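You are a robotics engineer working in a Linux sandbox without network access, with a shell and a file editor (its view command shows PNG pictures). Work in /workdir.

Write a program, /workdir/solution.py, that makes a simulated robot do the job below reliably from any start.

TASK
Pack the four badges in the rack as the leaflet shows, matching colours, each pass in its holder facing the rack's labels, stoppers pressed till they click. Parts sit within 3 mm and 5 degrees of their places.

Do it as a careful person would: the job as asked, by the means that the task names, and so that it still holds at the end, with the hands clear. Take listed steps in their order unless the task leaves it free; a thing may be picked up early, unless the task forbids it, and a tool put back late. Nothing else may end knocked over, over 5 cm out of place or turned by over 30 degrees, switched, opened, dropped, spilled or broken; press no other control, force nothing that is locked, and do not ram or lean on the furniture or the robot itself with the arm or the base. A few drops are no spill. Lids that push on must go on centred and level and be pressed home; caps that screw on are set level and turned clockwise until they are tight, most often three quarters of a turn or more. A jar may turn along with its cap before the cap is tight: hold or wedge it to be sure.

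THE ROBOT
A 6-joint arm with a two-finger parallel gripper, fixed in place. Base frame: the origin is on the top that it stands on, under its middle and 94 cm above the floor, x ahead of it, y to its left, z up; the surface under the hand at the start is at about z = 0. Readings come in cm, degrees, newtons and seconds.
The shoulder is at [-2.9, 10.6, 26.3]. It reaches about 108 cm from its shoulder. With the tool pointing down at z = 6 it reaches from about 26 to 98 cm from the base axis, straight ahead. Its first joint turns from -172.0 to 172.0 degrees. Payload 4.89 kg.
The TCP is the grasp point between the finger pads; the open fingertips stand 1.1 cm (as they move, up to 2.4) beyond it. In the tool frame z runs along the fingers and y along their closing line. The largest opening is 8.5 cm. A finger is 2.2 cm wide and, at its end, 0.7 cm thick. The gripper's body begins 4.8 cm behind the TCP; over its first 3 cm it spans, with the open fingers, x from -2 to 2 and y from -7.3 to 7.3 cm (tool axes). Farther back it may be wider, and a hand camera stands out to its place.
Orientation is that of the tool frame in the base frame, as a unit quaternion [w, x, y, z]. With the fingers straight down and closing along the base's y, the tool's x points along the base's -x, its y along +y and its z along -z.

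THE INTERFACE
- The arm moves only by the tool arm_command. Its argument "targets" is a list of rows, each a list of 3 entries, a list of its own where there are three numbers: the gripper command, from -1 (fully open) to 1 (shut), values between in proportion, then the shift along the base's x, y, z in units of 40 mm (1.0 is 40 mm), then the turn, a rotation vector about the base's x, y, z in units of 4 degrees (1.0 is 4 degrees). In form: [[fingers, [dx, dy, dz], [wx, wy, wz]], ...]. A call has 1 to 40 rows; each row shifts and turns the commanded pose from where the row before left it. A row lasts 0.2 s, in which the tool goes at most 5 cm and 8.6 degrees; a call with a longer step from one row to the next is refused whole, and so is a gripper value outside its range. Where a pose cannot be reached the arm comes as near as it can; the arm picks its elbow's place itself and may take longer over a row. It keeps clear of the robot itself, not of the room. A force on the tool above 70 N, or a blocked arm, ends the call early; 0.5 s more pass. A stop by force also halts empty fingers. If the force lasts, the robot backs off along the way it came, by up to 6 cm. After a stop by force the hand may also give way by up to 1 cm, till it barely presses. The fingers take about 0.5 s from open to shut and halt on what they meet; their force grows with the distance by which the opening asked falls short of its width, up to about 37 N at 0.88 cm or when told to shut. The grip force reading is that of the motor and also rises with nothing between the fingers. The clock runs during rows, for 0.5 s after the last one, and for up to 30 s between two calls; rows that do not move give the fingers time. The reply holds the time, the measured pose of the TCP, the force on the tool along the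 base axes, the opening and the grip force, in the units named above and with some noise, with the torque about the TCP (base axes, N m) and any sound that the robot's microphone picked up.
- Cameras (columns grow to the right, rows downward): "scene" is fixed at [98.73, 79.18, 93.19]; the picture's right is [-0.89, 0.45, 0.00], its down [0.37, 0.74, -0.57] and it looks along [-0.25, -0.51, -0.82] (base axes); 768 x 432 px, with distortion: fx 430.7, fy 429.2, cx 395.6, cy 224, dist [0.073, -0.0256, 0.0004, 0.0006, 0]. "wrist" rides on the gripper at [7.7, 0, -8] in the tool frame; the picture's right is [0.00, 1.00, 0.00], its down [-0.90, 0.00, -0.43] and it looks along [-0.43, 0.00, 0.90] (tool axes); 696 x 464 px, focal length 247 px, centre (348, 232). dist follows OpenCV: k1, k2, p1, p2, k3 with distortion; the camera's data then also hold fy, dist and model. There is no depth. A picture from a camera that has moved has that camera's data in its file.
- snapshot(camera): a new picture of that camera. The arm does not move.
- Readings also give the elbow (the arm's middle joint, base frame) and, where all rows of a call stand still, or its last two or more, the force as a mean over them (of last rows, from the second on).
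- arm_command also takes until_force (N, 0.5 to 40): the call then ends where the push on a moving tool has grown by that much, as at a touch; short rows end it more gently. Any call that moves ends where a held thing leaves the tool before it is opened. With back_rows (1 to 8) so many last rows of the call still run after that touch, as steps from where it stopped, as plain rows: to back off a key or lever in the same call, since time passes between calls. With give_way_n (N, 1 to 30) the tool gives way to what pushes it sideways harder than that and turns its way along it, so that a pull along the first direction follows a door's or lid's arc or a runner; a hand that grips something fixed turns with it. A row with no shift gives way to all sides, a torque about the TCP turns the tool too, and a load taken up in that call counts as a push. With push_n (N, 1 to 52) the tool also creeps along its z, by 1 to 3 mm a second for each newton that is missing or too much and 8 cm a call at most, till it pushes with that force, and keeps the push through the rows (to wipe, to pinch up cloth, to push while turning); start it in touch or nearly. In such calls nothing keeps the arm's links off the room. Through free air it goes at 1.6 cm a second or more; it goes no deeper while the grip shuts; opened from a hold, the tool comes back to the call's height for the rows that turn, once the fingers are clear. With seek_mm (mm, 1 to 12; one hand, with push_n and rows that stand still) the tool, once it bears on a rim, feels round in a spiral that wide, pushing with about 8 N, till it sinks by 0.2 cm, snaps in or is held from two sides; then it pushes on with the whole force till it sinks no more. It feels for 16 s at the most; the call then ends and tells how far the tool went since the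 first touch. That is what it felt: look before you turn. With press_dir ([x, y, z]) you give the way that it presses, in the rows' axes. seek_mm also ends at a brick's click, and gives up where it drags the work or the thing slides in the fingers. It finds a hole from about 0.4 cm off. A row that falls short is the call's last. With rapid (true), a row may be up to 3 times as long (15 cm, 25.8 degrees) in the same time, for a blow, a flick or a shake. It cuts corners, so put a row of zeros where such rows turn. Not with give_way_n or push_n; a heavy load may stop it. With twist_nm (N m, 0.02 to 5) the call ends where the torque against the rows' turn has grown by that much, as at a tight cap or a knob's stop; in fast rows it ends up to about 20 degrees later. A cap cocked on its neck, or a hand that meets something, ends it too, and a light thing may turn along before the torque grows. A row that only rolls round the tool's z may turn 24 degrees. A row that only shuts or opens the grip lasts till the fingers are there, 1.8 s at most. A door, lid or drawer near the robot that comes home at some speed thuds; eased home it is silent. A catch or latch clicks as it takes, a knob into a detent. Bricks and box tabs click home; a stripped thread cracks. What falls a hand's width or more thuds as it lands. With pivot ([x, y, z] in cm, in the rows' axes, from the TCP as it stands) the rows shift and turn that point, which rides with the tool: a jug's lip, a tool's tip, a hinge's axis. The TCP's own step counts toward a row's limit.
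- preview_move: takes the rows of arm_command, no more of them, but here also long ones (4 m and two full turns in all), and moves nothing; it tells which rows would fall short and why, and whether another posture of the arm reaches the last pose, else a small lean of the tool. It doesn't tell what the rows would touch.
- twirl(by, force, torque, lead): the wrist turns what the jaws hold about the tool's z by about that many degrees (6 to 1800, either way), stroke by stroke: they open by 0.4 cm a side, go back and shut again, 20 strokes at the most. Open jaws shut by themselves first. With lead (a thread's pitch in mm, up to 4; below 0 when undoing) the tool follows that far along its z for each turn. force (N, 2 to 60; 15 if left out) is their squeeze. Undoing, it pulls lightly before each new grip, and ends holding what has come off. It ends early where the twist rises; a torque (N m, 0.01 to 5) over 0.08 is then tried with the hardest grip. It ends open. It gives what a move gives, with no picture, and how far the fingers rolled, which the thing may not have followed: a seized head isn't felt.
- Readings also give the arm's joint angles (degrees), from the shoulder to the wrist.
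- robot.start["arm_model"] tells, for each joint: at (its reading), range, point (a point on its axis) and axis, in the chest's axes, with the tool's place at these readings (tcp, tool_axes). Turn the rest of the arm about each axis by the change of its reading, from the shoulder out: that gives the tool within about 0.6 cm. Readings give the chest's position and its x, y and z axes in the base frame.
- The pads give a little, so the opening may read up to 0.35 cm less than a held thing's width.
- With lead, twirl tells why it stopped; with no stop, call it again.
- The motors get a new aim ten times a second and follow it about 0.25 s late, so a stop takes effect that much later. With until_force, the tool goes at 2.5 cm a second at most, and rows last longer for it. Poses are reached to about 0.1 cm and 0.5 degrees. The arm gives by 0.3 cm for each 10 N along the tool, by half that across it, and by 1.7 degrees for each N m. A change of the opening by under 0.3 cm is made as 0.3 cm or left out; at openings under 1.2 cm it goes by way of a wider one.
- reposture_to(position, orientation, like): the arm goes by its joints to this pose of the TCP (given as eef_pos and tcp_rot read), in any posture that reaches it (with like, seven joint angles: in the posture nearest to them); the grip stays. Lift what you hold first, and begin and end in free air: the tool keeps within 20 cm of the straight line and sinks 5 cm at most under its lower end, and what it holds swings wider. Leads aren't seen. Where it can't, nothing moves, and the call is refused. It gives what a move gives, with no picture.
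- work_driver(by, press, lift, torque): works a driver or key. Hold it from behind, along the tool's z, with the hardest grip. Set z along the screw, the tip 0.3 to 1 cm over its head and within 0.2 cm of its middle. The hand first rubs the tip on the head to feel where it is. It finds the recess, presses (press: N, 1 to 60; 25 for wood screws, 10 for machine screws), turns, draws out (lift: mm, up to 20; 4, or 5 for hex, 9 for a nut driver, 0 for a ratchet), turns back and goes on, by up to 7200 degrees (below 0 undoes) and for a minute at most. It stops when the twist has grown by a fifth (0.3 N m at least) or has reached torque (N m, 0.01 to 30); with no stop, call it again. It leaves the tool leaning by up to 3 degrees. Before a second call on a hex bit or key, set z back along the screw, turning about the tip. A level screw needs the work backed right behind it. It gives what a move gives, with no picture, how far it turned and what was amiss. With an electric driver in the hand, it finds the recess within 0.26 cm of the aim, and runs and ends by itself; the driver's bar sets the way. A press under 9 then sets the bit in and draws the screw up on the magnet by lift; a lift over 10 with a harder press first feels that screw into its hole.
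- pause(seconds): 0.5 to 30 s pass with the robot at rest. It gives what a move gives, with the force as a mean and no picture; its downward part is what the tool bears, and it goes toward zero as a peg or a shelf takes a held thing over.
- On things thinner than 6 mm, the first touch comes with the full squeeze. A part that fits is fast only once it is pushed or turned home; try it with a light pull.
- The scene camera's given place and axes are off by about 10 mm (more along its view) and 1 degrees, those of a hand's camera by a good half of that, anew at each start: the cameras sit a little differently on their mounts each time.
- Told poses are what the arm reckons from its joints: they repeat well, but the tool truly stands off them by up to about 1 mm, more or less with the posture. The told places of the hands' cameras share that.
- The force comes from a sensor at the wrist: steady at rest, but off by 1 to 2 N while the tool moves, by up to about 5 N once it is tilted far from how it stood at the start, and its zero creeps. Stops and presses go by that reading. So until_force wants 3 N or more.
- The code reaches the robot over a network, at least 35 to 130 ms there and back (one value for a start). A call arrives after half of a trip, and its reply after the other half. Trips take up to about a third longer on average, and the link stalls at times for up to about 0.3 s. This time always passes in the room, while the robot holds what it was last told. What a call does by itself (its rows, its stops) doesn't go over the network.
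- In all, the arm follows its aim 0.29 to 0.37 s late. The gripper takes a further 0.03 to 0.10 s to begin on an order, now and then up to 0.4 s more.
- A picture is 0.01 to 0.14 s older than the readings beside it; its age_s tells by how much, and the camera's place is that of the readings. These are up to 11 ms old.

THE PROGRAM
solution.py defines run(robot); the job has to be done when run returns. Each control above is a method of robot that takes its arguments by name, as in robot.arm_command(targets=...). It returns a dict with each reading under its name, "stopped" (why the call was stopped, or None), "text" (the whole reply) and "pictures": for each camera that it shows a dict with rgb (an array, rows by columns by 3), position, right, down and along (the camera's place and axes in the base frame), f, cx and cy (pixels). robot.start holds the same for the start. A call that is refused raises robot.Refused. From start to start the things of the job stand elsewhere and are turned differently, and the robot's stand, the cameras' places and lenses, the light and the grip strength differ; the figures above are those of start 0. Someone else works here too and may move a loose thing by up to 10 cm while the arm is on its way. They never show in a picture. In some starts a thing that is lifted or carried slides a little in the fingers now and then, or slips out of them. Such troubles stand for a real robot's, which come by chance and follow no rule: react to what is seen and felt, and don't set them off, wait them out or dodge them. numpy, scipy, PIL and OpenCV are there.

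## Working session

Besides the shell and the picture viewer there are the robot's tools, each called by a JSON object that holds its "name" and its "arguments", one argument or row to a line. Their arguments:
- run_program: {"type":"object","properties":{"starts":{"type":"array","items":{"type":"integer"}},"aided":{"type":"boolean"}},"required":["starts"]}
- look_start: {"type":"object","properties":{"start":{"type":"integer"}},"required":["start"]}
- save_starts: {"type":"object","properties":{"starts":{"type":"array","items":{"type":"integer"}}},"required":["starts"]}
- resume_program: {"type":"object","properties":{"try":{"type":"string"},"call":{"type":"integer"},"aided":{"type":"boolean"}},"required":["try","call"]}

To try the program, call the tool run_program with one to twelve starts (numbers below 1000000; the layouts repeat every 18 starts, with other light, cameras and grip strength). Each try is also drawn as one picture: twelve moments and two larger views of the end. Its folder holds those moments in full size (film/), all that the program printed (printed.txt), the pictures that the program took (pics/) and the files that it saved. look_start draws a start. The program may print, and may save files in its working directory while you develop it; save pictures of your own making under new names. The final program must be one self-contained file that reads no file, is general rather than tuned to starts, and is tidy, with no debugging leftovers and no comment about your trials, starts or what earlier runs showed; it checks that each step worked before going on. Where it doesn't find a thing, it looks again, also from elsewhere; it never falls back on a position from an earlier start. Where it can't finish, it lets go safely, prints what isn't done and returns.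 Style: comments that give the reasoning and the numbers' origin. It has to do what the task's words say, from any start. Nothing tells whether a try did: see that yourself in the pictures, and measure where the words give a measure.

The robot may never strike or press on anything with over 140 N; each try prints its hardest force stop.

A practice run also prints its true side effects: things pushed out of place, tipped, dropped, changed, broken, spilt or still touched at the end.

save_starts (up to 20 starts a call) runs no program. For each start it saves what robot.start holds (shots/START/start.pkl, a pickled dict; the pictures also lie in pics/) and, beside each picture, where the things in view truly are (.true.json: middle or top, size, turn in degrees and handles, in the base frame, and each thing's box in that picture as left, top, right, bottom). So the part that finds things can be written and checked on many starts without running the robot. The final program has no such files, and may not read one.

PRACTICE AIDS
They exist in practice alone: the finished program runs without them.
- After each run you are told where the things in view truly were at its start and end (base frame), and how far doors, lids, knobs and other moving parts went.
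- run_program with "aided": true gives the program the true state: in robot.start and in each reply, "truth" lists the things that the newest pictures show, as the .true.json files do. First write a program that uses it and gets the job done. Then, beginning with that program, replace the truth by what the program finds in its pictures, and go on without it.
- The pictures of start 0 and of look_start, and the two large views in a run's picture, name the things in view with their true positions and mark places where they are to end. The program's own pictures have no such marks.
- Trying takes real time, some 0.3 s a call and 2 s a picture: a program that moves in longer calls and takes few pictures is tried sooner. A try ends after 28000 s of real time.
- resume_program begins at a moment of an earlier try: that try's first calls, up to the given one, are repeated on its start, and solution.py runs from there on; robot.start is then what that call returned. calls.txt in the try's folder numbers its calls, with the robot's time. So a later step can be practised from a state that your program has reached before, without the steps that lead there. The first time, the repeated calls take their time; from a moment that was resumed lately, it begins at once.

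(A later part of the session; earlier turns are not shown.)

{"name": "run_program", "arguments": {
  "starts": [237,238,239,240,241,242,243,244,245,246]
}}

```text
start 237: the program ran to its end; ended at 904 s after 380 calls; force stops 0; side effects: none; picture: runs/070_start237/film.png
truly, at the start (base frame, cm): clear badge sleeve middle [68.7, -61.6, 6.8], turned 106.0 degrees; orange lanyard bundle middle [64.1, 8.4, 6.2], turned 91.0 degrees; visitor pass middle [65.6, -2.4, 5.3], turned 87.0 degrees; clear badge sleeve middle [65.8, -51.4, 6.8], turned 106.0 degrees; black lanyard bundle middle [72.5, 8.6, 6.2], turned 91.0 degrees; staff pass middle [59.6, -2.1, 5.3], turned 87.0 degrees; clear badge sleeve middle [61.4, -63.7, 6.8], turned 106.0 degrees; blue lanyard bundle middle [63.8, 18.0, 6.2], turned 91.0 degrees; contractor pass middle [65.2, -10.0, 5.3], turned 87.0 degrees; clear badge sleeve middle [58.4, -53.5, 6.8], turned 106.0 degrees; green lanyard bundle middle [72.2, 18.2, 6.2], turned 91.0 degrees; press pass middle [59.5, -9.7, 5.3], turned 87.0 degrees; sleeve stopper middle [64.0, -33.9, 0.9], turned 0.0 degrees; sleeve stopper middle [50.5, -12.5, 0.9], turned -29.0 degrees; sleeve stopper middle [52.1, -21.5, 0.9], turned -59.0 degrees; sleeve stopper middle [83.4, -66.8, 0.9], turned -179.0 degrees
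truly, at the end (base frame, cm): clear badge sleeve middle [75.1, -4.5, 7.0], turned 90.0 degrees; orange lanyard bundle middle [75.1, -35.6, 6.7], turned 90.0 degrees; visitor pass middle [75.1, -35.7, 6.2], turned 90.0 degrees; clear badge sleeve middle [75.1, -25.2, 7.0], turned 90.0 degrees; black lanyard bundle middle [75.1, -25.2, 6.7], turned 90.0 degrees; staff pass middle [75.1, -25.2, 6.2], turned 90.0 degrees; clear badge sleeve middle [75.1, -14.8, 7.0], turned 90.0 degrees; blue lanyard bundle middle [75.1, -14.8, 6.7], turned 90.0 degrees; contractor pass middle [75.1, -14.8, 6.2], turned 91.0 degrees; clear badge sleeve middle [75.2, -35.7, 7.0], turned 90.0 degrees; green lanyard bundle middle [75.1, -4.5, 6.7], turned 90.0 degrees; press pass middle [75.1, -4.5, 6.2], turned 90.0 degrees; sleeve stopper middle [75.2, -35.7, 13.1], turned 90.0 degrees; sleeve stopper middle [75.1, -14.8, 13.1], turned -90.0 degrees; sleeve stopper middle [75.1, -25.2, 13.1], turned -90.0 degrees; sleeve stopper middle [75.1, -4.5, 13.1], turned -90.0 degrees
All four badges are packed.

start 238: the program ran to its end; ended at 931 s after 377 calls; force stops 0; side effects: none; picture: runs/070_start238/film.png
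truly, at the start (base frame, cm): clear badge sleeve middle [92.2, -14.4, 6.8], turned 157.0 degrees; orange lanyard bundle middle [15.7, -40.4, 6.2], turned 166.0 degrees; visitor pass middle [27.7, -32.0, 5.3], turned -180.0 degrees; clear badge sleeve middle [82.4, -10.2, 6.8], turned 157.0 degrees; black lanyard bundle middle [17.8, -32.2, 6.2], turned 166.0 degrees; staff pass middle [27.7, -38.0, 5.3], turned -180.0 degrees; clear badge sleeve middle [89.2, -21.4, 6.8], turned 157.0 degrees; blue lanyard bundle middle [6.4, -38.0, 6.2], turned 166.0 degrees; contractor pass middle [35.3, -32.0, 5.3], turned -180.0 degrees; clear badge sleeve middle [79.4, -17.2, 6.8], turned 157.0 degrees; green lanyard bundle middle [8.5, -29.8, 6.2], turned 166.0 degrees; press pass middle [35.3, -37.8, 5.3], turned -180.0 degrees; sleeve stopper middle [59.7, -36.2, 0.9], turned -20.0 degrees; sleeve stopper middle [85.1, -37.8, 0.9], turned 131.0 degrees; sleeve stopper middle [72.6, -34.6, 0.9], turned 36.0 degrees; sleeve stopper middle [48.8, -32.9, 0.9], turned -12.0 degrees
truly, at the end (base frame, cm): clear badge sleeve middle [29.5, -19.9, 7.0], turned 180.0 degrees; orange lanyard bundle middle [60.6, -19.9, 6.7], turned 180.0 degrees; visitor pass middle [60.7, -19.9, 6.2], turned 180.0 degrees; clear badge sleeve middle [50.3, -19.9, 7.0], turned 180.0 degrees; black lanyard bundle middle [50.3, -19.9, 6.7], turned 180.0 degrees; staff pass middle [50.3, -19.9, 6.2], turned 180.0 degrees; clear badge sleeve middle [39.9, -19.9, 7.0], turned -180.0 degrees; blue lanyard bundle middle [39.9, -19.9, 6.7], turned 180.0 degrees; contractor pass middle [39.9, -19.9, 6.2], turned 180.0 degrees; clear badge sleeve middle [60.7, -20.0, 7.0], turned 180.0 degrees; green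 lanyard bundle middle [29.4, -19.9, 6.7], turned 180.0 degrees; press pass middle [29.5, -19.9, 6.2], turned 180.0 degrees; sleeve stopper middle [60.7, -20.0, 13.1], turned 0.0 degrees; sleeve stopper middle [50.3, -19.9, 13.1], turned 180.0 degrees; sleeve stopper middle [39.9, -19.9, 13.1], turned 0.0 degrees; sleeve stopper middle [29.5, -19.9, 13.1], turned 0.0 degrees
Setback: a part slipped out of the fingers
All four badges are packed.

start 239: the program ran to its end; ended at 934 s after 369 calls; force stops 0; side effects: none; picture: runs/070_start239/film.png
truly, at the start (base frame, cm): clear badge sleeve middle [64.8, -58.4, 6.8], turned 70.0 degrees; orange lanyard bundle middle [98.3, 4.7, 6.2], turned 74.0 degrees; visitor pass middle [89.8, -3.8, 5.3], turned 64.0 degrees; clear badge sleeve middle [68.4, -48.5, 6.8], turned 70.0 degrees; black lanyard bundle middle [106.4, 2.4, 6.2], turned 74.0 degrees; staff pass middle [84.4, -1.2, 5.3], turned 64.0 degrees; clear badge sleeve middle [57.6, -55.8, 6.8], turned 70.0 degrees; blue lanyard bundle middle [100.9, 13.9, 6.2], turned 74.0 degrees; contractor pass middle [86.5, -10.7, 5.3], turned 64.0 degrees; clear badge sleeve middle [61.2, -45.9, 6.8], turned 70.0 degrees; green lanyard bundle middle [109.0, 11.7, 6.2], turned 74.0 degrees; press pass middle [81.3, -8.2, 5.3], turned 64.0 degrees; sleeve stopper middle [59.8, -17.9, 0.9], turned 83.0 degrees; sleeve stopper middle [44.9, -31.2, 0.9], turned 59.0 degrees; sleeve stopper middle [77.0, 1.1, 0.9], turned -122.0 degrees; sleeve stopper middle [72.6, -15.7, 0.9], turned -175.0 degrees
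truly, at the end (base frame, cm): clear badge sleeve middle [99.5, -13.9, 7.0], turned -135.0 degrees; orange lanyard bundle middle [77.5, -35.9, 6.7], turned 45.0 degrees; visitor pass middle [77.5, -35.9, 6.2], turned 45.0 degrees; clear badge sleeve middle [92.1, -21.2, 7.0], turned 45.0 degrees; black lanyard bundle middle [84.8, -28.6, 6.7], turned 45.0 degrees; staff pass middle [84.8, -28.5, 6.2], turned 45.0 degrees; clear badge sleeve middle [77.4, -35.8, 7.0], turned 45.0 degrees; blue lanyard bundle middle [92.1, -21.3, 6.7], turned 45.0 degrees; contractor pass middle [92.1, -21.3, 6.2], turned 45.0 degrees; clear badge sleeve middle [84.8, -28.5, 7.0], turned 45.0 degrees; green lanyard bundle middle [99.5, -13.8, 6.7], turned 45.0 degrees; press pass middle [99.5, -13.8, 6.2], turned 45.0 degrees; sleeve stopper middle [99.5, -13.9, 13.1], turned 45.0 degrees; sleeve stopper middle [84.8, -28.5, 13.1], turned 45.0 degrees; sleeve stopper middle [77.4, -35.8, 13.1], turned -135.0 degrees; sleeve stopper middle [92.1, -21.2, 13.1], turned -135.0 degrees
All four badges are packed.

start 240: the program ran to its end; ended at 836 s after 340 calls; force stops 0; side effects: none; picture: runs/070_start240/film.png
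truly, at the start (base frame, cm): clear badge sleeve middle [73.0, -14.2, 6.8], turned 90.0 degrees; orange lanyard bundle middle [66.4, 54.5, 6.2], turned 103.0 degrees; visitor pass middle [58.6, 38.8, 5.3], turned 54.0 degrees; clear badge sleeve middle [73.0, -3.6, 6.8], turned 90.0 degrees; black lanyard bundle middle [74.6, 56.4, 6.2], turned 103.0 degrees; staff pass middle [53.7, 42.3, 5.3], turned 54.0 degrees; clear badge sleeve middle [65.4, -14.2, 6.8], turned 90.0 degrees; blue lanyard bundle middle [64.3, 63.9, 6.2], turned 103.0 degrees; contractor pass middle [54.2, 32.6, 5.3], turned 54.0 degrees; clear badge sleeve middle [65.4, -3.6, 6.8], turned 90.0 degrees; green lanyard bundle middle [72.5, 65.8, 6.2], turned 103.0 degrees; press pass middle [49.5, 35.9, 5.3], turned 54.0 degrees; sleeve stopper middle [60.3, 22.1, 0.9], turned 128.0 degrees; sleeve stopper middle [54.3, -7.9, 0.9], turned 3.0 degrees; sleeve stopper middle [50.7, 4.8, 0.9], turned -92.0 degrees; sleeve stopper middle [90.0, -4.3, 0.9], turned 38.0 degrees
truly, at the end (base frame, cm): clear badge sleeve middle [75.1, 9.4, 7.0], turned 90.0 degrees; orange lanyard bundle middle [75.1, 9.4, 6.7], turned 90.0 degrees; clear badge sleeve middle [75.2, 19.8, 7.0], turned 90.0 degrees; black lanyard bundle middle [75.0, 19.8, 6.7], turned 90.0 degrees; clear badge sleeve middle [75.1, 30.2, 7.0], turned 90.0 degrees; blue lanyard bundle middle [75.1, 30.2, 6.7], turned 90.0 degrees; clear badge sleeve middle [75.2, 40.6, 7.0], turned 90.0 degrees; green lanyard bundle middle [75.0, 40.8, 6.7], turned 90.0 degrees; sleeve stopper middle [75.2, 40.6, 13.1], turned 90.0 degrees; sleeve stopper middle [75.1, 9.4, 13.1], turned 90.0 degrees; sleeve stopper middle [75.1, 30.2, 13.1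], turned -90.0 degrees; sleeve stopper middle [75.2, 19.8, 13.1], turned 90.0 degrees; badge packing rack middle [75.1, 25.0, 2.0], turned 90.0 degrees; sleeve stand middle [69.2, -8.9, 1.4], turned 90.0 degrees
All four badges are packed.

start 241: the program ran to its end; ended at 929 s after 380 calls; force stops 0; side effects: none; picture: runs/070_start241/film.png
truly, at the start (base frame, cm): clear badge sleeve middle [100.0, 10.1, 6.8], turned 121.0 degrees; orange lanyard bundle middle [52.5, 66.6, 6.2], turned 130.0 degrees; visitor pass middle [47.6, 46.7, 5.3], turned 149.0 degrees; clear badge sleeve middle [94.5, 19.2, 6.8], turned 121.0 degrees; black lanyard bundle middle [58.9, 71.9, 6.2], turned 130.0 degrees; staff pass middle [44.6, 41.6, 5.3], turned 149.0 degrees; clear badge sleeve middle [93.5, 6.2, 6.8], turned 121.0 degrees; blue lanyard bundle middle [46.3, 74.0, 6.2], turned 130.0 degrees; contractor pass middle [54.2, 42.8, 5.3], turned 149.0 degrees; clear badge sleeve middle [88.0, 15.3, 6.8], turned 121.0 degrees; green lanyard bundle middle [52.8, 79.3, 6.2], turned 130.0 degrees; press pass middle [51.2, 37.9, 5.3], turned 149.0 degrees; sleeve stopper middle [67.7, 22.2, 0.9], turned 81.0 degrees; sleeve stopper middle [63.7, 31.2, 0.9], turned -84.0 degrees; sleeve stopper middle [78.9, 22.5, 0.9], turned -120.0 degrees; sleeve stopper middle [98.4, 42.3, 0.9], turned 50.0 degrees
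truly, at the end (base frame, cm): clear badge sleeve middle [63.3, 57.1, 7.0], turned 135.0 degrees; orange lanyard bundle middle [85.4, 35.0, 6.7], turned 135.0 degrees; clear badge sleeve middle [70.7, 49.7, 7.0], turned 135.0 degrees; black lanyard bundle middle [78.1, 42.3, 6.7], turned 135.0 degrees; clear badge sleeve middle [78.1, 42.4, 7.0], turned 135.0 degrees; blue lanyard bundle middle [70.8, 49.8, 6.7], turned 135.0 degrees; contractor pass middle [70.7, 49.8, 6.2], turned 135.0 degrees; clear badge sleeve middle [85.4, 35.1, 7.0], turned 135.0 degrees; green lanyard bundle middle [63.3, 57.1, 6.7], turned 135.0 degrees; sleeve stopper middle [78.1, 42.4, 13.1], turned 135.0 degrees; sleeve stopper middle [85.4, 35.1, 13.1], turned -45.0 degrees; sleeve stopper middle [70.7, 49.7, 13.1], turned -45.0 degrees; sleeve stopper middle [63.3, 57.1, 13.1], turned -45.0 degrees; badge packing rack middle [74.3, 46.1, 2.0], turned 135.0 degrees; holder stand middle [52.7, 73.0, 1.4], turned 130.0 degrees; pass stand middle [49.5, 42.3, 1.6], turned 149.0 degrees
All four badges are packed.

start 242: the program ran to its end; ended at 849 s after 342 calls; force stops 0; side effects: none; picture: runs/070_start242/film.png
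truly, at the start (base frame, cm): clear badge sleeve middle [78.0, -22.3, 6.8], turned 84.0 degrees; orange lanyard bundle middle [67.3, 50.5, 6.2], turned 77.0 degrees; visitor pass middle [74.5, 36.1, 5.3], turned 99.0 degrees; clear badge sleeve middle [79.1, -11.7, 6.8], turned 84.0 degrees; black lanyard bundle middle [75.5, 48.6, 6.2], turned 77.0 degrees; staff pass middle [68.6, 35.2, 5.3], turned 99.0 degrees; clear badge sleeve middle [70.4, -21.5, 6.8], turned 84.0 degrees; blue lanyard bundle middle [69.5, 59.9, 6.2], turned 77.0 degrees; contractor pass middle [75.7, 28.6, 5.3], turned 99.0 degrees; clear badge sleeve middle [71.5, -11.0, 6.8], turned 84.0 degrees; green lanyard bundle middle [77.7, 58.0, 6.2], turned 77.0 degrees; press pass middle [70.0, 27.7, 5.3], turned 99.0 degrees; sleeve stopper middle [61.1, 4.5, 0.9], turned 159.0 degrees; sleeve stopper middle [62.7, -5.2, 0.9], turned -111.0 degrees; sleeve stopper middle [91.4, -19.4, 0.9], turned 81.0 degrees; sleeve stopper middle [60.3, 19.3, 0.9], turned 74.0 degrees
truly, at the end (base frame, cm): clear badge sleeve middle [85.1, 4.4, 7.0], turned 90.0 degrees; orange lanyard bundle middle [85.1, 4.3, 6.7], turned 90.0 degrees; visitor pass middle [85.2, 4.2, 6.2], turned 90.0 degrees; clear badge sleeve middle [85.1, 14.8, 7.0], turned 90.0 degrees; black lanyard bundle middle [85.2, 14.8, 6.7], turned 90.0 degrees; staff pass middle [85.2, 14.7, 6.2], turned 90.0 degrees; clear badge sleeve middle [85.1, 25.2, 7.0], turned 90.0 degrees; blue lanyard bundle middle [85.2, 25.2, 6.7], turned 90.0 degrees; contractor pass middle [85.2, 25.3, 6.2], turned 90.0 degrees; clear badge sleeve middle [85.1, 35.5, 7.0], turned 90.0 degrees; green lanyard bundle middle [85.1, 35.5, 6.7], turned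 90.0 degrees; press pass middle [85.1, 35.5, 6.2], turned 91.0 degrees; sleeve stopper middle [85.1, 25.2, 13.1], turned 90.0 degrees; sleeve stopper middle [85.1, 14.8, 13.1], turned -90.0 degrees; sleeve stopper middle [85.1, 4.4, 13.1], turned 90.0 degrees; sleeve stopper middle [85.1, 35.5, 13.1], turned 90.0 degrees
All four badges are packed.

start 243: the program ran to its end; ended at 941 s after 383 calls; force stops 0; side effects: none; picture: runs/070_start243/film.png
truly, at the start (base frame, cm): clear badge sleeve middle [58.1, -57.8, 6.8], turned 64.0 degrees; orange lanyard bundle middle [100.7, -2.1, 6.2], turned 63.0 degrees; visitor pass middle [87.0, -4.7, 5.3], turned 35.0 degrees; clear badge sleeve middle [62.8, -48.3, 6.8], turned 64.0 degrees; black lanyard bundle middle [108.2, -5.9, 6.2], turned 63.0 degrees; staff pass middle [83.5, 0.3, 5.3], turned 35.0 degrees; clear badge sleeve middle [51.3, -54.4, 6.8], turned 64.0 degrees; blue lanyard bundle middle [105.0, 6.5, 6.2], turned 63.0 degrees; contractor pass middle [80.7, -9.0, 5.3], turned 35.0 degrees; clear badge sleeve middle [56.0, -44.9, 6.8], turned 64.0 degrees; green lanyard bundle middle [112.5, 2.7, 6.2], turned 63.0 degrees; press pass middle [77.4, -4.3, 5.3], turned 35.0 degrees; sleeve stopper middle [75.6, 2.6, 0.9], turned -151.0 degrees; sleeve stopper middle [55.4, -22.2, 0.9], turned -83.0 degrees; sleeve stopper middle [47.0, -30.6, 0.9], turned -162.0 degrees; sleeve stopper middle [60.1, -10.1, 0.9], turned -22.0 degrees
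truly, at the end (base frame, cm): clear badge sleeve middle [70.4, -35.8, 7.0], turned 45.0 degrees; orange lanyard bundle middle [70.3, -35.8, 6.7], turned 45.0 degrees; clear badge sleeve middle [77.8, -28.5, 7.0], turned 45.0 degrees; sleeve stopper middle [70.4, -35.8, 13.1], turned -134.0 degrees; sleeve stopper middle [77.8, -28.5, 13.1], turned -135.0 degrees; badge packing rack middle [81.4, -24.8, 2.0], turned 45.0 degrees; sleeve stand middle [57.0, -51.3, 1.4], turned 64.0 degrees; pass stand middle [82.2, -4.4, 1.6], turned 35.0 degrees
All four badges are packed.

start 244: the program ran to its end; ended at 941 s after 372 calls; force stops 0; side effects: none; picture: runs/070_start244/film.png
truly, at the start (base frame, cm): clear badge sleeve middle [69.7, -20.5, 6.8], turned 85.0 degrees; orange lanyard bundle middle [69.2, 54.2, 6.2], turned 55.0 degrees; visitor pass middle [58.8, 37.6, 5.3], turned 126.0 degrees; clear badge sleeve middle [70.7, -10.0, 6.8], turned 85.0 degrees; black lanyard bundle middle [76.1, 49.4, 6.2], turned 55.0 degrees; staff pass middle [53.9, 34.1, 5.3], turned 126.0 degrees; clear badge sleeve middle [62.1, -19.8, 6.8], turned 85.0 degrees; blue lanyard bundle middle [74.7, 62.1, 6.2], turned 55.0 degrees; contractor pass middle [63.2, 31.4, 5.3], turned 126.0 degrees; clear badge sleeve middle [63.1, -9.3, 6.8], turned 85.0 degrees; green lanyard bundle middle [81.6, 57.2, 6.2], turned 55.0 degrees; press pass middle [58.6, 28.1, 5.3], turned 126.0 degrees; sleeve stopper middle [58.3, 17.2, 0.9], turned 161.0 degrees; sleeve stopper middle [71.0, 15.2, 0.9], turned -171.0 degrees; sleeve stopper middle [54.2, -1.2, 0.9], turned -114.0 degrees; sleeve stopper middle [64.8, 1.7, 0.9], turned 129.0 degrees
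truly, at the end (base frame, cm): clear badge sleeve middle [80.1, 14.8, 7.0], turned 90.0 degrees; orange lanyard bundle middle [80.2, 4.4, 6.7], turned 90.0 degrees; clear badge sleeve middle [80.1, 4.4, 7.0], turned 90.0 degrees; black lanyard bundle middle [80.1, 14.7, 6.7], turned 90.0 degrees; clear badge sleeve middle [80.1, 25.3, 7.0], turned 90.0 degrees; blue lanyard bundle middle [80.2, 25.3, 6.7], turned 90.0 degrees; clear badge sleeve middle [80.1, 35.6, 7.0], turned 90.0 degrees; green lanyard bundle middle [80.1, 35.6, 6.7], turned 90.0 degrees; sleeve stopper middle [80.1, 25.3, 13.1], turned 90.0 degrees; sleeve stopper middle [80.1, 35.6, 13.1], turned -90.0 degrees; sleeve stopper middle [80.1, 14.8, 13.1], turned -90.0 degrees; sleeve stopper middle [80.1, 4.4, 13.1], turned 90.0 degrees; badge packing rack middle [80.1, 20.0, 2.0], turned 90.0 degrees; sleeve stand middle [66.4, -14.9, 1.4], turned 85.0 degrees
Setback: a part slipped out of the fingers
All four badges are packed.

start 245: the program ran to its end; ended at 832 s after 342 calls; force stops 0; side effects: none; picture: runs/070_start245/film.png
truly, at the start (base frame, cm): clear badge sleeve middle [46.9, -78.1, 6.8], turned 83.0 degrees; orange lanyard bundle middle [88.0, -11.7, 6.2], turned 14.0 degrees; visitor pass middle [82.3, -26.9, 5.3], turned 44.0 degrees; clear badge sleeve middle [48.2, -67.5, 6.8], turned 83.0 degrees; black lanyard bundle middle [90.0, -19.9, 6.2], turned 14.0 degrees; staff pass middle [78.1, -22.7, 5.3], turned 44.0 degrees; clear badge sleeve middle [39.4, -77.1, 6.8], turned 83.0 degrees; blue lanyard bundle middle [97.3, -9.4, 6.2], turned 14.0 degrees; contractor pass middle [76.9, -32.3, 5.3], turned 44.0 degrees; clear badge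 sleeve middle [40.7, -66.6, 6.8], turned 83.0 degrees; green lanyard bundle middle [99.4, -17.6, 6.2], turned 14.0 degrees; press pass middle [72.9, -28.2, 5.3], turned 44.0 degrees; sleeve stopper middle [67.7, -19.3, 0.9], turned -88.0 degrees; sleeve stopper middle [63.0, -31.5, 0.9], turned -54.0 degrees; sleeve stopper middle [57.5, -36.5, 0.9], turned -31.0 degrees; sleeve stopper middle [51.7, -47.7, 0.9], turned 120.0 degrees
truly, at the end (base frame, cm): clear badge sleeve middle [70.7, -49.7, 7.0], turned 45.0 degrees; orange lanyard bundle middle [63.3, -57.1, 6.7], turned 45.0 degrees; visitor pass middle [63.3, -57.1, 6.2], turned 45.0 degrees; clear badge sleeve middle [78.1, -42.3, 7.0], turned 45.0 degrees; black lanyard bundle middle [70.7, -49.6, 6.7], turned 45.0 degrees; staff pass middle [70.6, -49.7, 6.2], turned 45.0 degrees; clear badge sleeve middle [63.3, -57.1, 7.0], turned 45.0 degrees; blue lanyard bundle middle [78.0, -42.3, 6.7], turned 45.0 degrees; contractor pass middle [78.1, -42.3, 6.2], turned 45.0 degrees; clear badge sleeve middle [85.4, -35.0, 7.0], turned 45.0 degrees; green lanyard bundle middle [85.4, -34.9, 6.7], turned 45.0 degrees; press pass middle [85.4, -34.9, 6.2], turned 45.0 degrees; sleeve stopper middle [70.7, -49.7, 13.1], turned -135.0 degrees; sleeve stopper middle [85.4, -35.0, 13.1], turned -135.0 degrees; sleeve stopper middle [78.1, -42.3, 13.1], turned 45.0 degrees; sleeve stopper middle [63.3, -57.1, 13.1], turned 45.0 degrees
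All four badges are packed.

start 246: the program ran to its end; ended at 888 s after 355 calls; force stops 0; side effects: none; picture: runs/070_start246/film.png
truly, at the start (base frame, cm): clear badge sleeve middle [46.9, -1.6, 6.8], turned 83.0 degrees; orange lanyard bundle middle [41.0, 73.2, 6.2], turned 118.0 degrees; visitor pass middle [26.6, 61.5, 5.3], turned 99.0 degrees; clear badge sleeve middle [48.2, 8.9, 6.8], turned 83.0 degrees; black lanyard bundle middle [48.4, 77.2, 6.2], turned 118.0 degrees; staff pass middle [20.6, 60.6, 5.3], turned 99.0 degrees; clear badge sleeve middle [39.4, -0.7, 6.8], turned 83.0 degrees; blue lanyard bundle middle [36.4, 81.7, 6.2], turned 118.0 degrees; contractor pass middle [27.7, 54.0, 5.3], turned 99.0 degrees; clear badge sleeve middle [40.6, 9.8, 6.8], turned 83.0 degrees; green lanyard bundle middle [43.8, 85.7, 6.2], turned 118.0 degrees; press pass middle [22.0, 53.1, 5.3], turned 99.0 degrees; sleeve stopper middle [28.2, 41.1, 0.9], turned 153.0 degrees; sleeve stopper middle [28.5, 32.4, 0.9], turned -18.0 degrees; sleeve stopper middle [22.2, 12.4, 0.9], turned 31.0 degrees; sleeve stopper middle [12.1, 43.8, 0.9], turned 40.0 degrees
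truly, at the end (base frame, cm): clear badge sleeve middle [40.1, 39.8, 7.0], turned 90.0 degrees; orange lanyard bundle middle [40.1, 29.4, 6.7], turned 90.0 degrees; visitor pass middle [40.1, 29.3, 6.2], turned 90.0 degrees; clear badge sleeve middle [40.1, 29.4, 7.0], turned 90.0 degrees; black lanyard bundle middle [40.1, 39.8, 6.7], turned 90.0 degrees; staff pass middle [40.1, 39.9, 6.2], turned 90.0 degrees; clear badge sleeve middle [40.1, 60.6, 7.0], turned 90.0 degrees; blue lanyard bundle middle [40.2, 50.1, 6.7], turned 90.0 degrees; contractor pass middle [40.2, 50.1, 6.2], turned 90.0 degrees; clear badge sleeve middle [40.1, 50.2, 7.0], turned 90.0 degrees; green lanyard bundle middle [40.2, 60.5, 6.7], turned 90.0 degrees; press pass middle [40.2, 60.4, 6.2], turned 90.0 degrees; sleeve stopper middle [40.1, 50.2, 13.1], turned 90.0 degrees; sleeve stopper middle [40.1, 60.6, 13.1], turned -90.0 degrees; sleeve stopper middle [40.1, 29.4, 13.1], turned 90.0 degrees; sleeve stopper middle [40.1, 39.8, 13.1], turned 90.0 degrees
Setback: the grip read 0.0 cm
All four badges are packed.
```

```bash
cd /workdir; cmp solution.py data/final_070.py && echo same; ls runs | tail -15; ls runs/070_start240 runs/070_start240/film; ls runs/070_start240/pics | tail -12; cat runs/070_start240/printed.txt | tail -30
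```

```text
same
065_start182
066_start182
067_start182
068_start182
069_start180
070_start237
070_start238
070_start239
070_start240
070_start241
070_start242
070_start243
070_start244
070_start245
070_start246
runs/070_start240:
calls.txt
film
film.png
pics
printed.txt
solution.py

runs/070_start240/film:
00_0s.png
01_30s.png
02_86s.png
03_112s.png
04_143s.png
05_188s.png
06_264s.png
07_330s.png
08_412s.png
09_522s.png
10_678s.png
11_836s.png
344_wrist.json
344_wrist.png
350_wrist.json
350_wrist.png
359_wrist.json
359_wrist.png
365_wrist.json
365_wrist.png
374_wrist.json
374_wrist.png
380_wrist.json
380_wrist.png
All four badges are packed.
```

View /workdir/runs/070_start240/film.png

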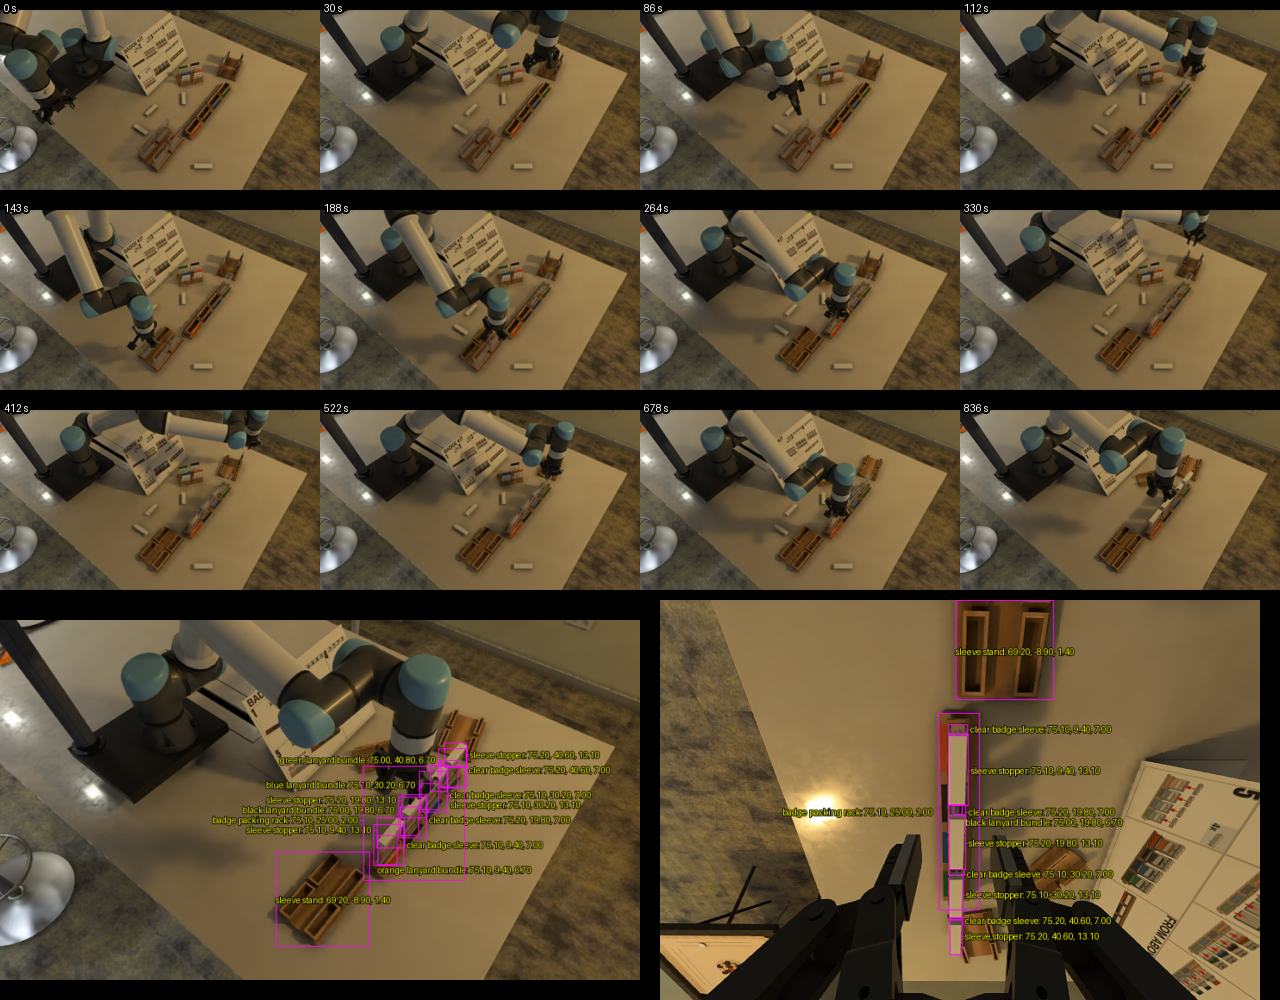

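```bash
cd /workdir; for s in 240 241 243 244; do echo == $s; cat runs/070_start$s/printed.txt; ls runs/070_start$s/pics/*.png | xargs -n1 basename | tr '\n' ' '; echo; ls runs/070_start$s/film; done; python -c "
from PIL import Image
print(Image.open('runs/070_start240/film.png').size, Image.open('runs/070_start240/film/11_836s.png').size)"
```

```text
== 240
All four badges are packed.
000_scene.png 000_wrist.png 004_wrist.png 006_wrist.png 009_wrist.png 011_wrist.png 014_wrist.png 016_wrist.png 019_wrist.png 022_wrist.png 024_wrist.png 027_wrist.png 029_wrist.png 032_wrist.png 034_wrist.png 037_wrist.png 039_wrist.png 043_wrist.png 052_wrist.png 067_wrist.png 075_wrist.png 088_wrist.png 095_wrist.png 108_wrist.png 115_wrist.png 127_wrist.png 129_wrist.png 133_wrist.png 140_wrist.png 152_wrist.png 159_wrist.png 172_wrist.png 178_wrist.png 191_wrist.png 197_wrist.png 208_wrist.png 211_wrist.png 214_wrist.png 220_wrist.png 243_wrist.png 249_wrist.png 272_wrist.png 278_wrist.png 301_wrist.png 307_wrist.png 329_wrist.png 336_wrist.png 344_wrist.png 350_wrist.png 359_wrist.png 365_wrist.png 374_wrist.png 380_wrist.png 
00_0s.png
01_30s.png
02_86s.png
03_112s.png
04_143s.png
05_188s.png
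06_264s.png
07_330s.png
08_412s.png
09_522s.png
10_678s.png
11_836s.png
== 241
All four badges are packed.
000_scene.png 000_wrist.png 004_wrist.png 006_wrist.png 009_wrist.png 011_wrist.png 014_wrist.png 016_wrist.png 019_wrist.png 022_wrist.png 024_wrist.png 027_wrist.png 029_wrist.png 032_wrist.png 034_wrist.png 037_wrist.png 039_wrist.png 043_wrist.png 051_wrist.png 066_wrist.png 074_wrist.png 088_wrist.png 095_wrist.png 109_wrist.png 120_wrist.png 127_wrist.png 141_wrist.png 151_wrist.png 154_wrist.png 157_wrist.png 164_wrist.png 176_wrist.png 183_wrist.png 195_wrist.png 202_wrist.png 214_wrist.png 221_wrist.png 223_wrist.png 225_wrist.png 227_wrist.png 238_wrist.png 240_wrist.png 243_wrist.png 250_wrist.png 272_wrist.png 279_wrist.png 301_wrist.png 308_wrist.png 330_wrist.png 336_wrist.png 358_wrist.png 365_wrist.png 373_wrist.png 379_wrist.png 388_wrist.png 394_wrist.png 403_wrist.png 413_wrist.png 416_wrist.png 423_wrist.png 
00_0s.png
01_28s.png
02_97s.png
03_124s.png
04_161s.png
05_232s.png
06_293s.png
07_408s.png
08_506s.png
09_624s.png
10_861s.png
11_929s.png
== 243
All four badges are packed.
000_scene.png 000_wrist.png 005_wrist.png 007_wrist.png 010_wrist.png 012_wrist.png 015_wrist.png 017_wrist.png 020_wrist.png 022_wrist.png 025_wrist.png 028_wrist.png 031_wrist.png 033_wrist.png 036_wrist.png 038_wrist.png 041_wrist.png 043_wrist.png 047_wrist.png 056_wrist.png 071_wrist.png 079_wrist.png 092_wrist.png 099_wrist.png 112_wrist.png 119_wrist.png 131_wrist.png 133_wrist.png 137_wrist.png 144_wrist.png 157_wrist.png 168_wrist.png 174_wrist.png 187_wrist.png 193_wrist.png 206_wrist.png 212_wrist.png 224_wrist.png 234_wrist.png 236_wrist.png 239_wrist.png 246_wrist.png 268_wrist.png 275_wrist.png 297_wrist.png 303_wrist.png 326_wrist.png 332_wrist.png 354_wrist.png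 360_wrist.png 369_wrist.png 375_wrist.png 384_wrist.png 390_wrist.png 398_wrist.png 400_wrist.png 402_wrist.png 404_wrist.png 406_wrist.png 408_wrist.png 410_wrist.png 412_wrist.png 414_wrist.png 416_wrist.png 419_wrist.png 426_wrist.png 
00_0s.png
01_31s.png
02_97s.png
03_122s.png
04_154s.png
05_226s.png
06_293s.png
07_411s.png
08_514s.png
09_634s.png
10_875s.png
11_941s.png
== 244
Setback: a part slipped out of the fingers
All four badges are packed.
000_scene.png 000_wrist.png 004_wrist.png 006_wrist.png 009_wrist.png 011_wrist.png 014_wrist.png 016_wrist.png 019_wrist.png 021_wrist.png 024_wrist.png 026_wrist.png 029_wrist.png 031_wrist.png 034_wrist.png 036_wrist.png 039_wrist.png 041_wrist.png 045_wrist.png 054_wrist.png 069_wrist.png 077_wrist.png 090_wrist.png 098_wrist.png 111_wrist.png 118_wrist.png 130_wrist.png 132_wrist.png 136_wrist.png 143_wrist.png 155_wrist.png 162_wrist.png 174_wrist.png 181_wrist.png 193_wrist.png 200_wrist.png 211_wrist.png 213_wrist.png 216_wrist.png 223_wrist.png 246_wrist.png 252_wrist.png 274_wrist.png 281_wrist.png 303_wrist.png 310_wrist.png 332_wrist.png 338_wrist.png 347_wrist.png 353_wrist.png 362_wrist.png 370_wrist.png 372_wrist.png 374_wrist.png 376_wrist.png 378_wrist.png 381_wrist.png 383_wrist.png 386_wrist.png 388_wrist.png 390_wrist.png 394_wrist.png 400_wrist.png 408_wrist.png 415_wrist.png 
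00_0s.png
01_27s.png
02_97s.png
03_126s.png
04_158s.png
05_228s.png
06_290s.png
07_411s.png
08_512s.png
09_634s.png
10_875s.png
11_941s.png
(1280, 1000) (640, 400)
```

```bash
cd /workdir; cat > dev/sheet.py <<'E'
import sys
from PIL import Image, ImageDraw
run, out, *names = sys.argv[1:]
ims=[Image.open(f'runs/{run}/pics/{n}_wrist.png').convert('RGB') for n in names]
w,h=ims[0].size
cols=2 if len(ims)<=4 else 3
rows=(len(ims)+cols-1)//cols
S=Image.new('RGB',(w*cols,h*rows))
for i,(n,im) in enumerate(zip(names,ims)):
    ImageDraw.Draw(im).text((4,4),n,fill=(255,255,0))
    S.paste(im,((i%cols)*w,(i//cols)*h))
S.save(out)
E
python dev/sheet.py 070_start240 /tmp/s240.png 329 336 344 350 359 365 374 380 307
python dev/sheet.py 070_start241 /tmp/s241.png 358 365 373 379 388 394 403 413 416
python dev/sheet.py 070_start243 /tmp/s243.png 398 400 402 404 406 408 410 412 414
python dev/sheet.py 070_start244 /tmp/s244.png 370 372 374 376 378 381 383 386 388
```

```text
(no output)
```

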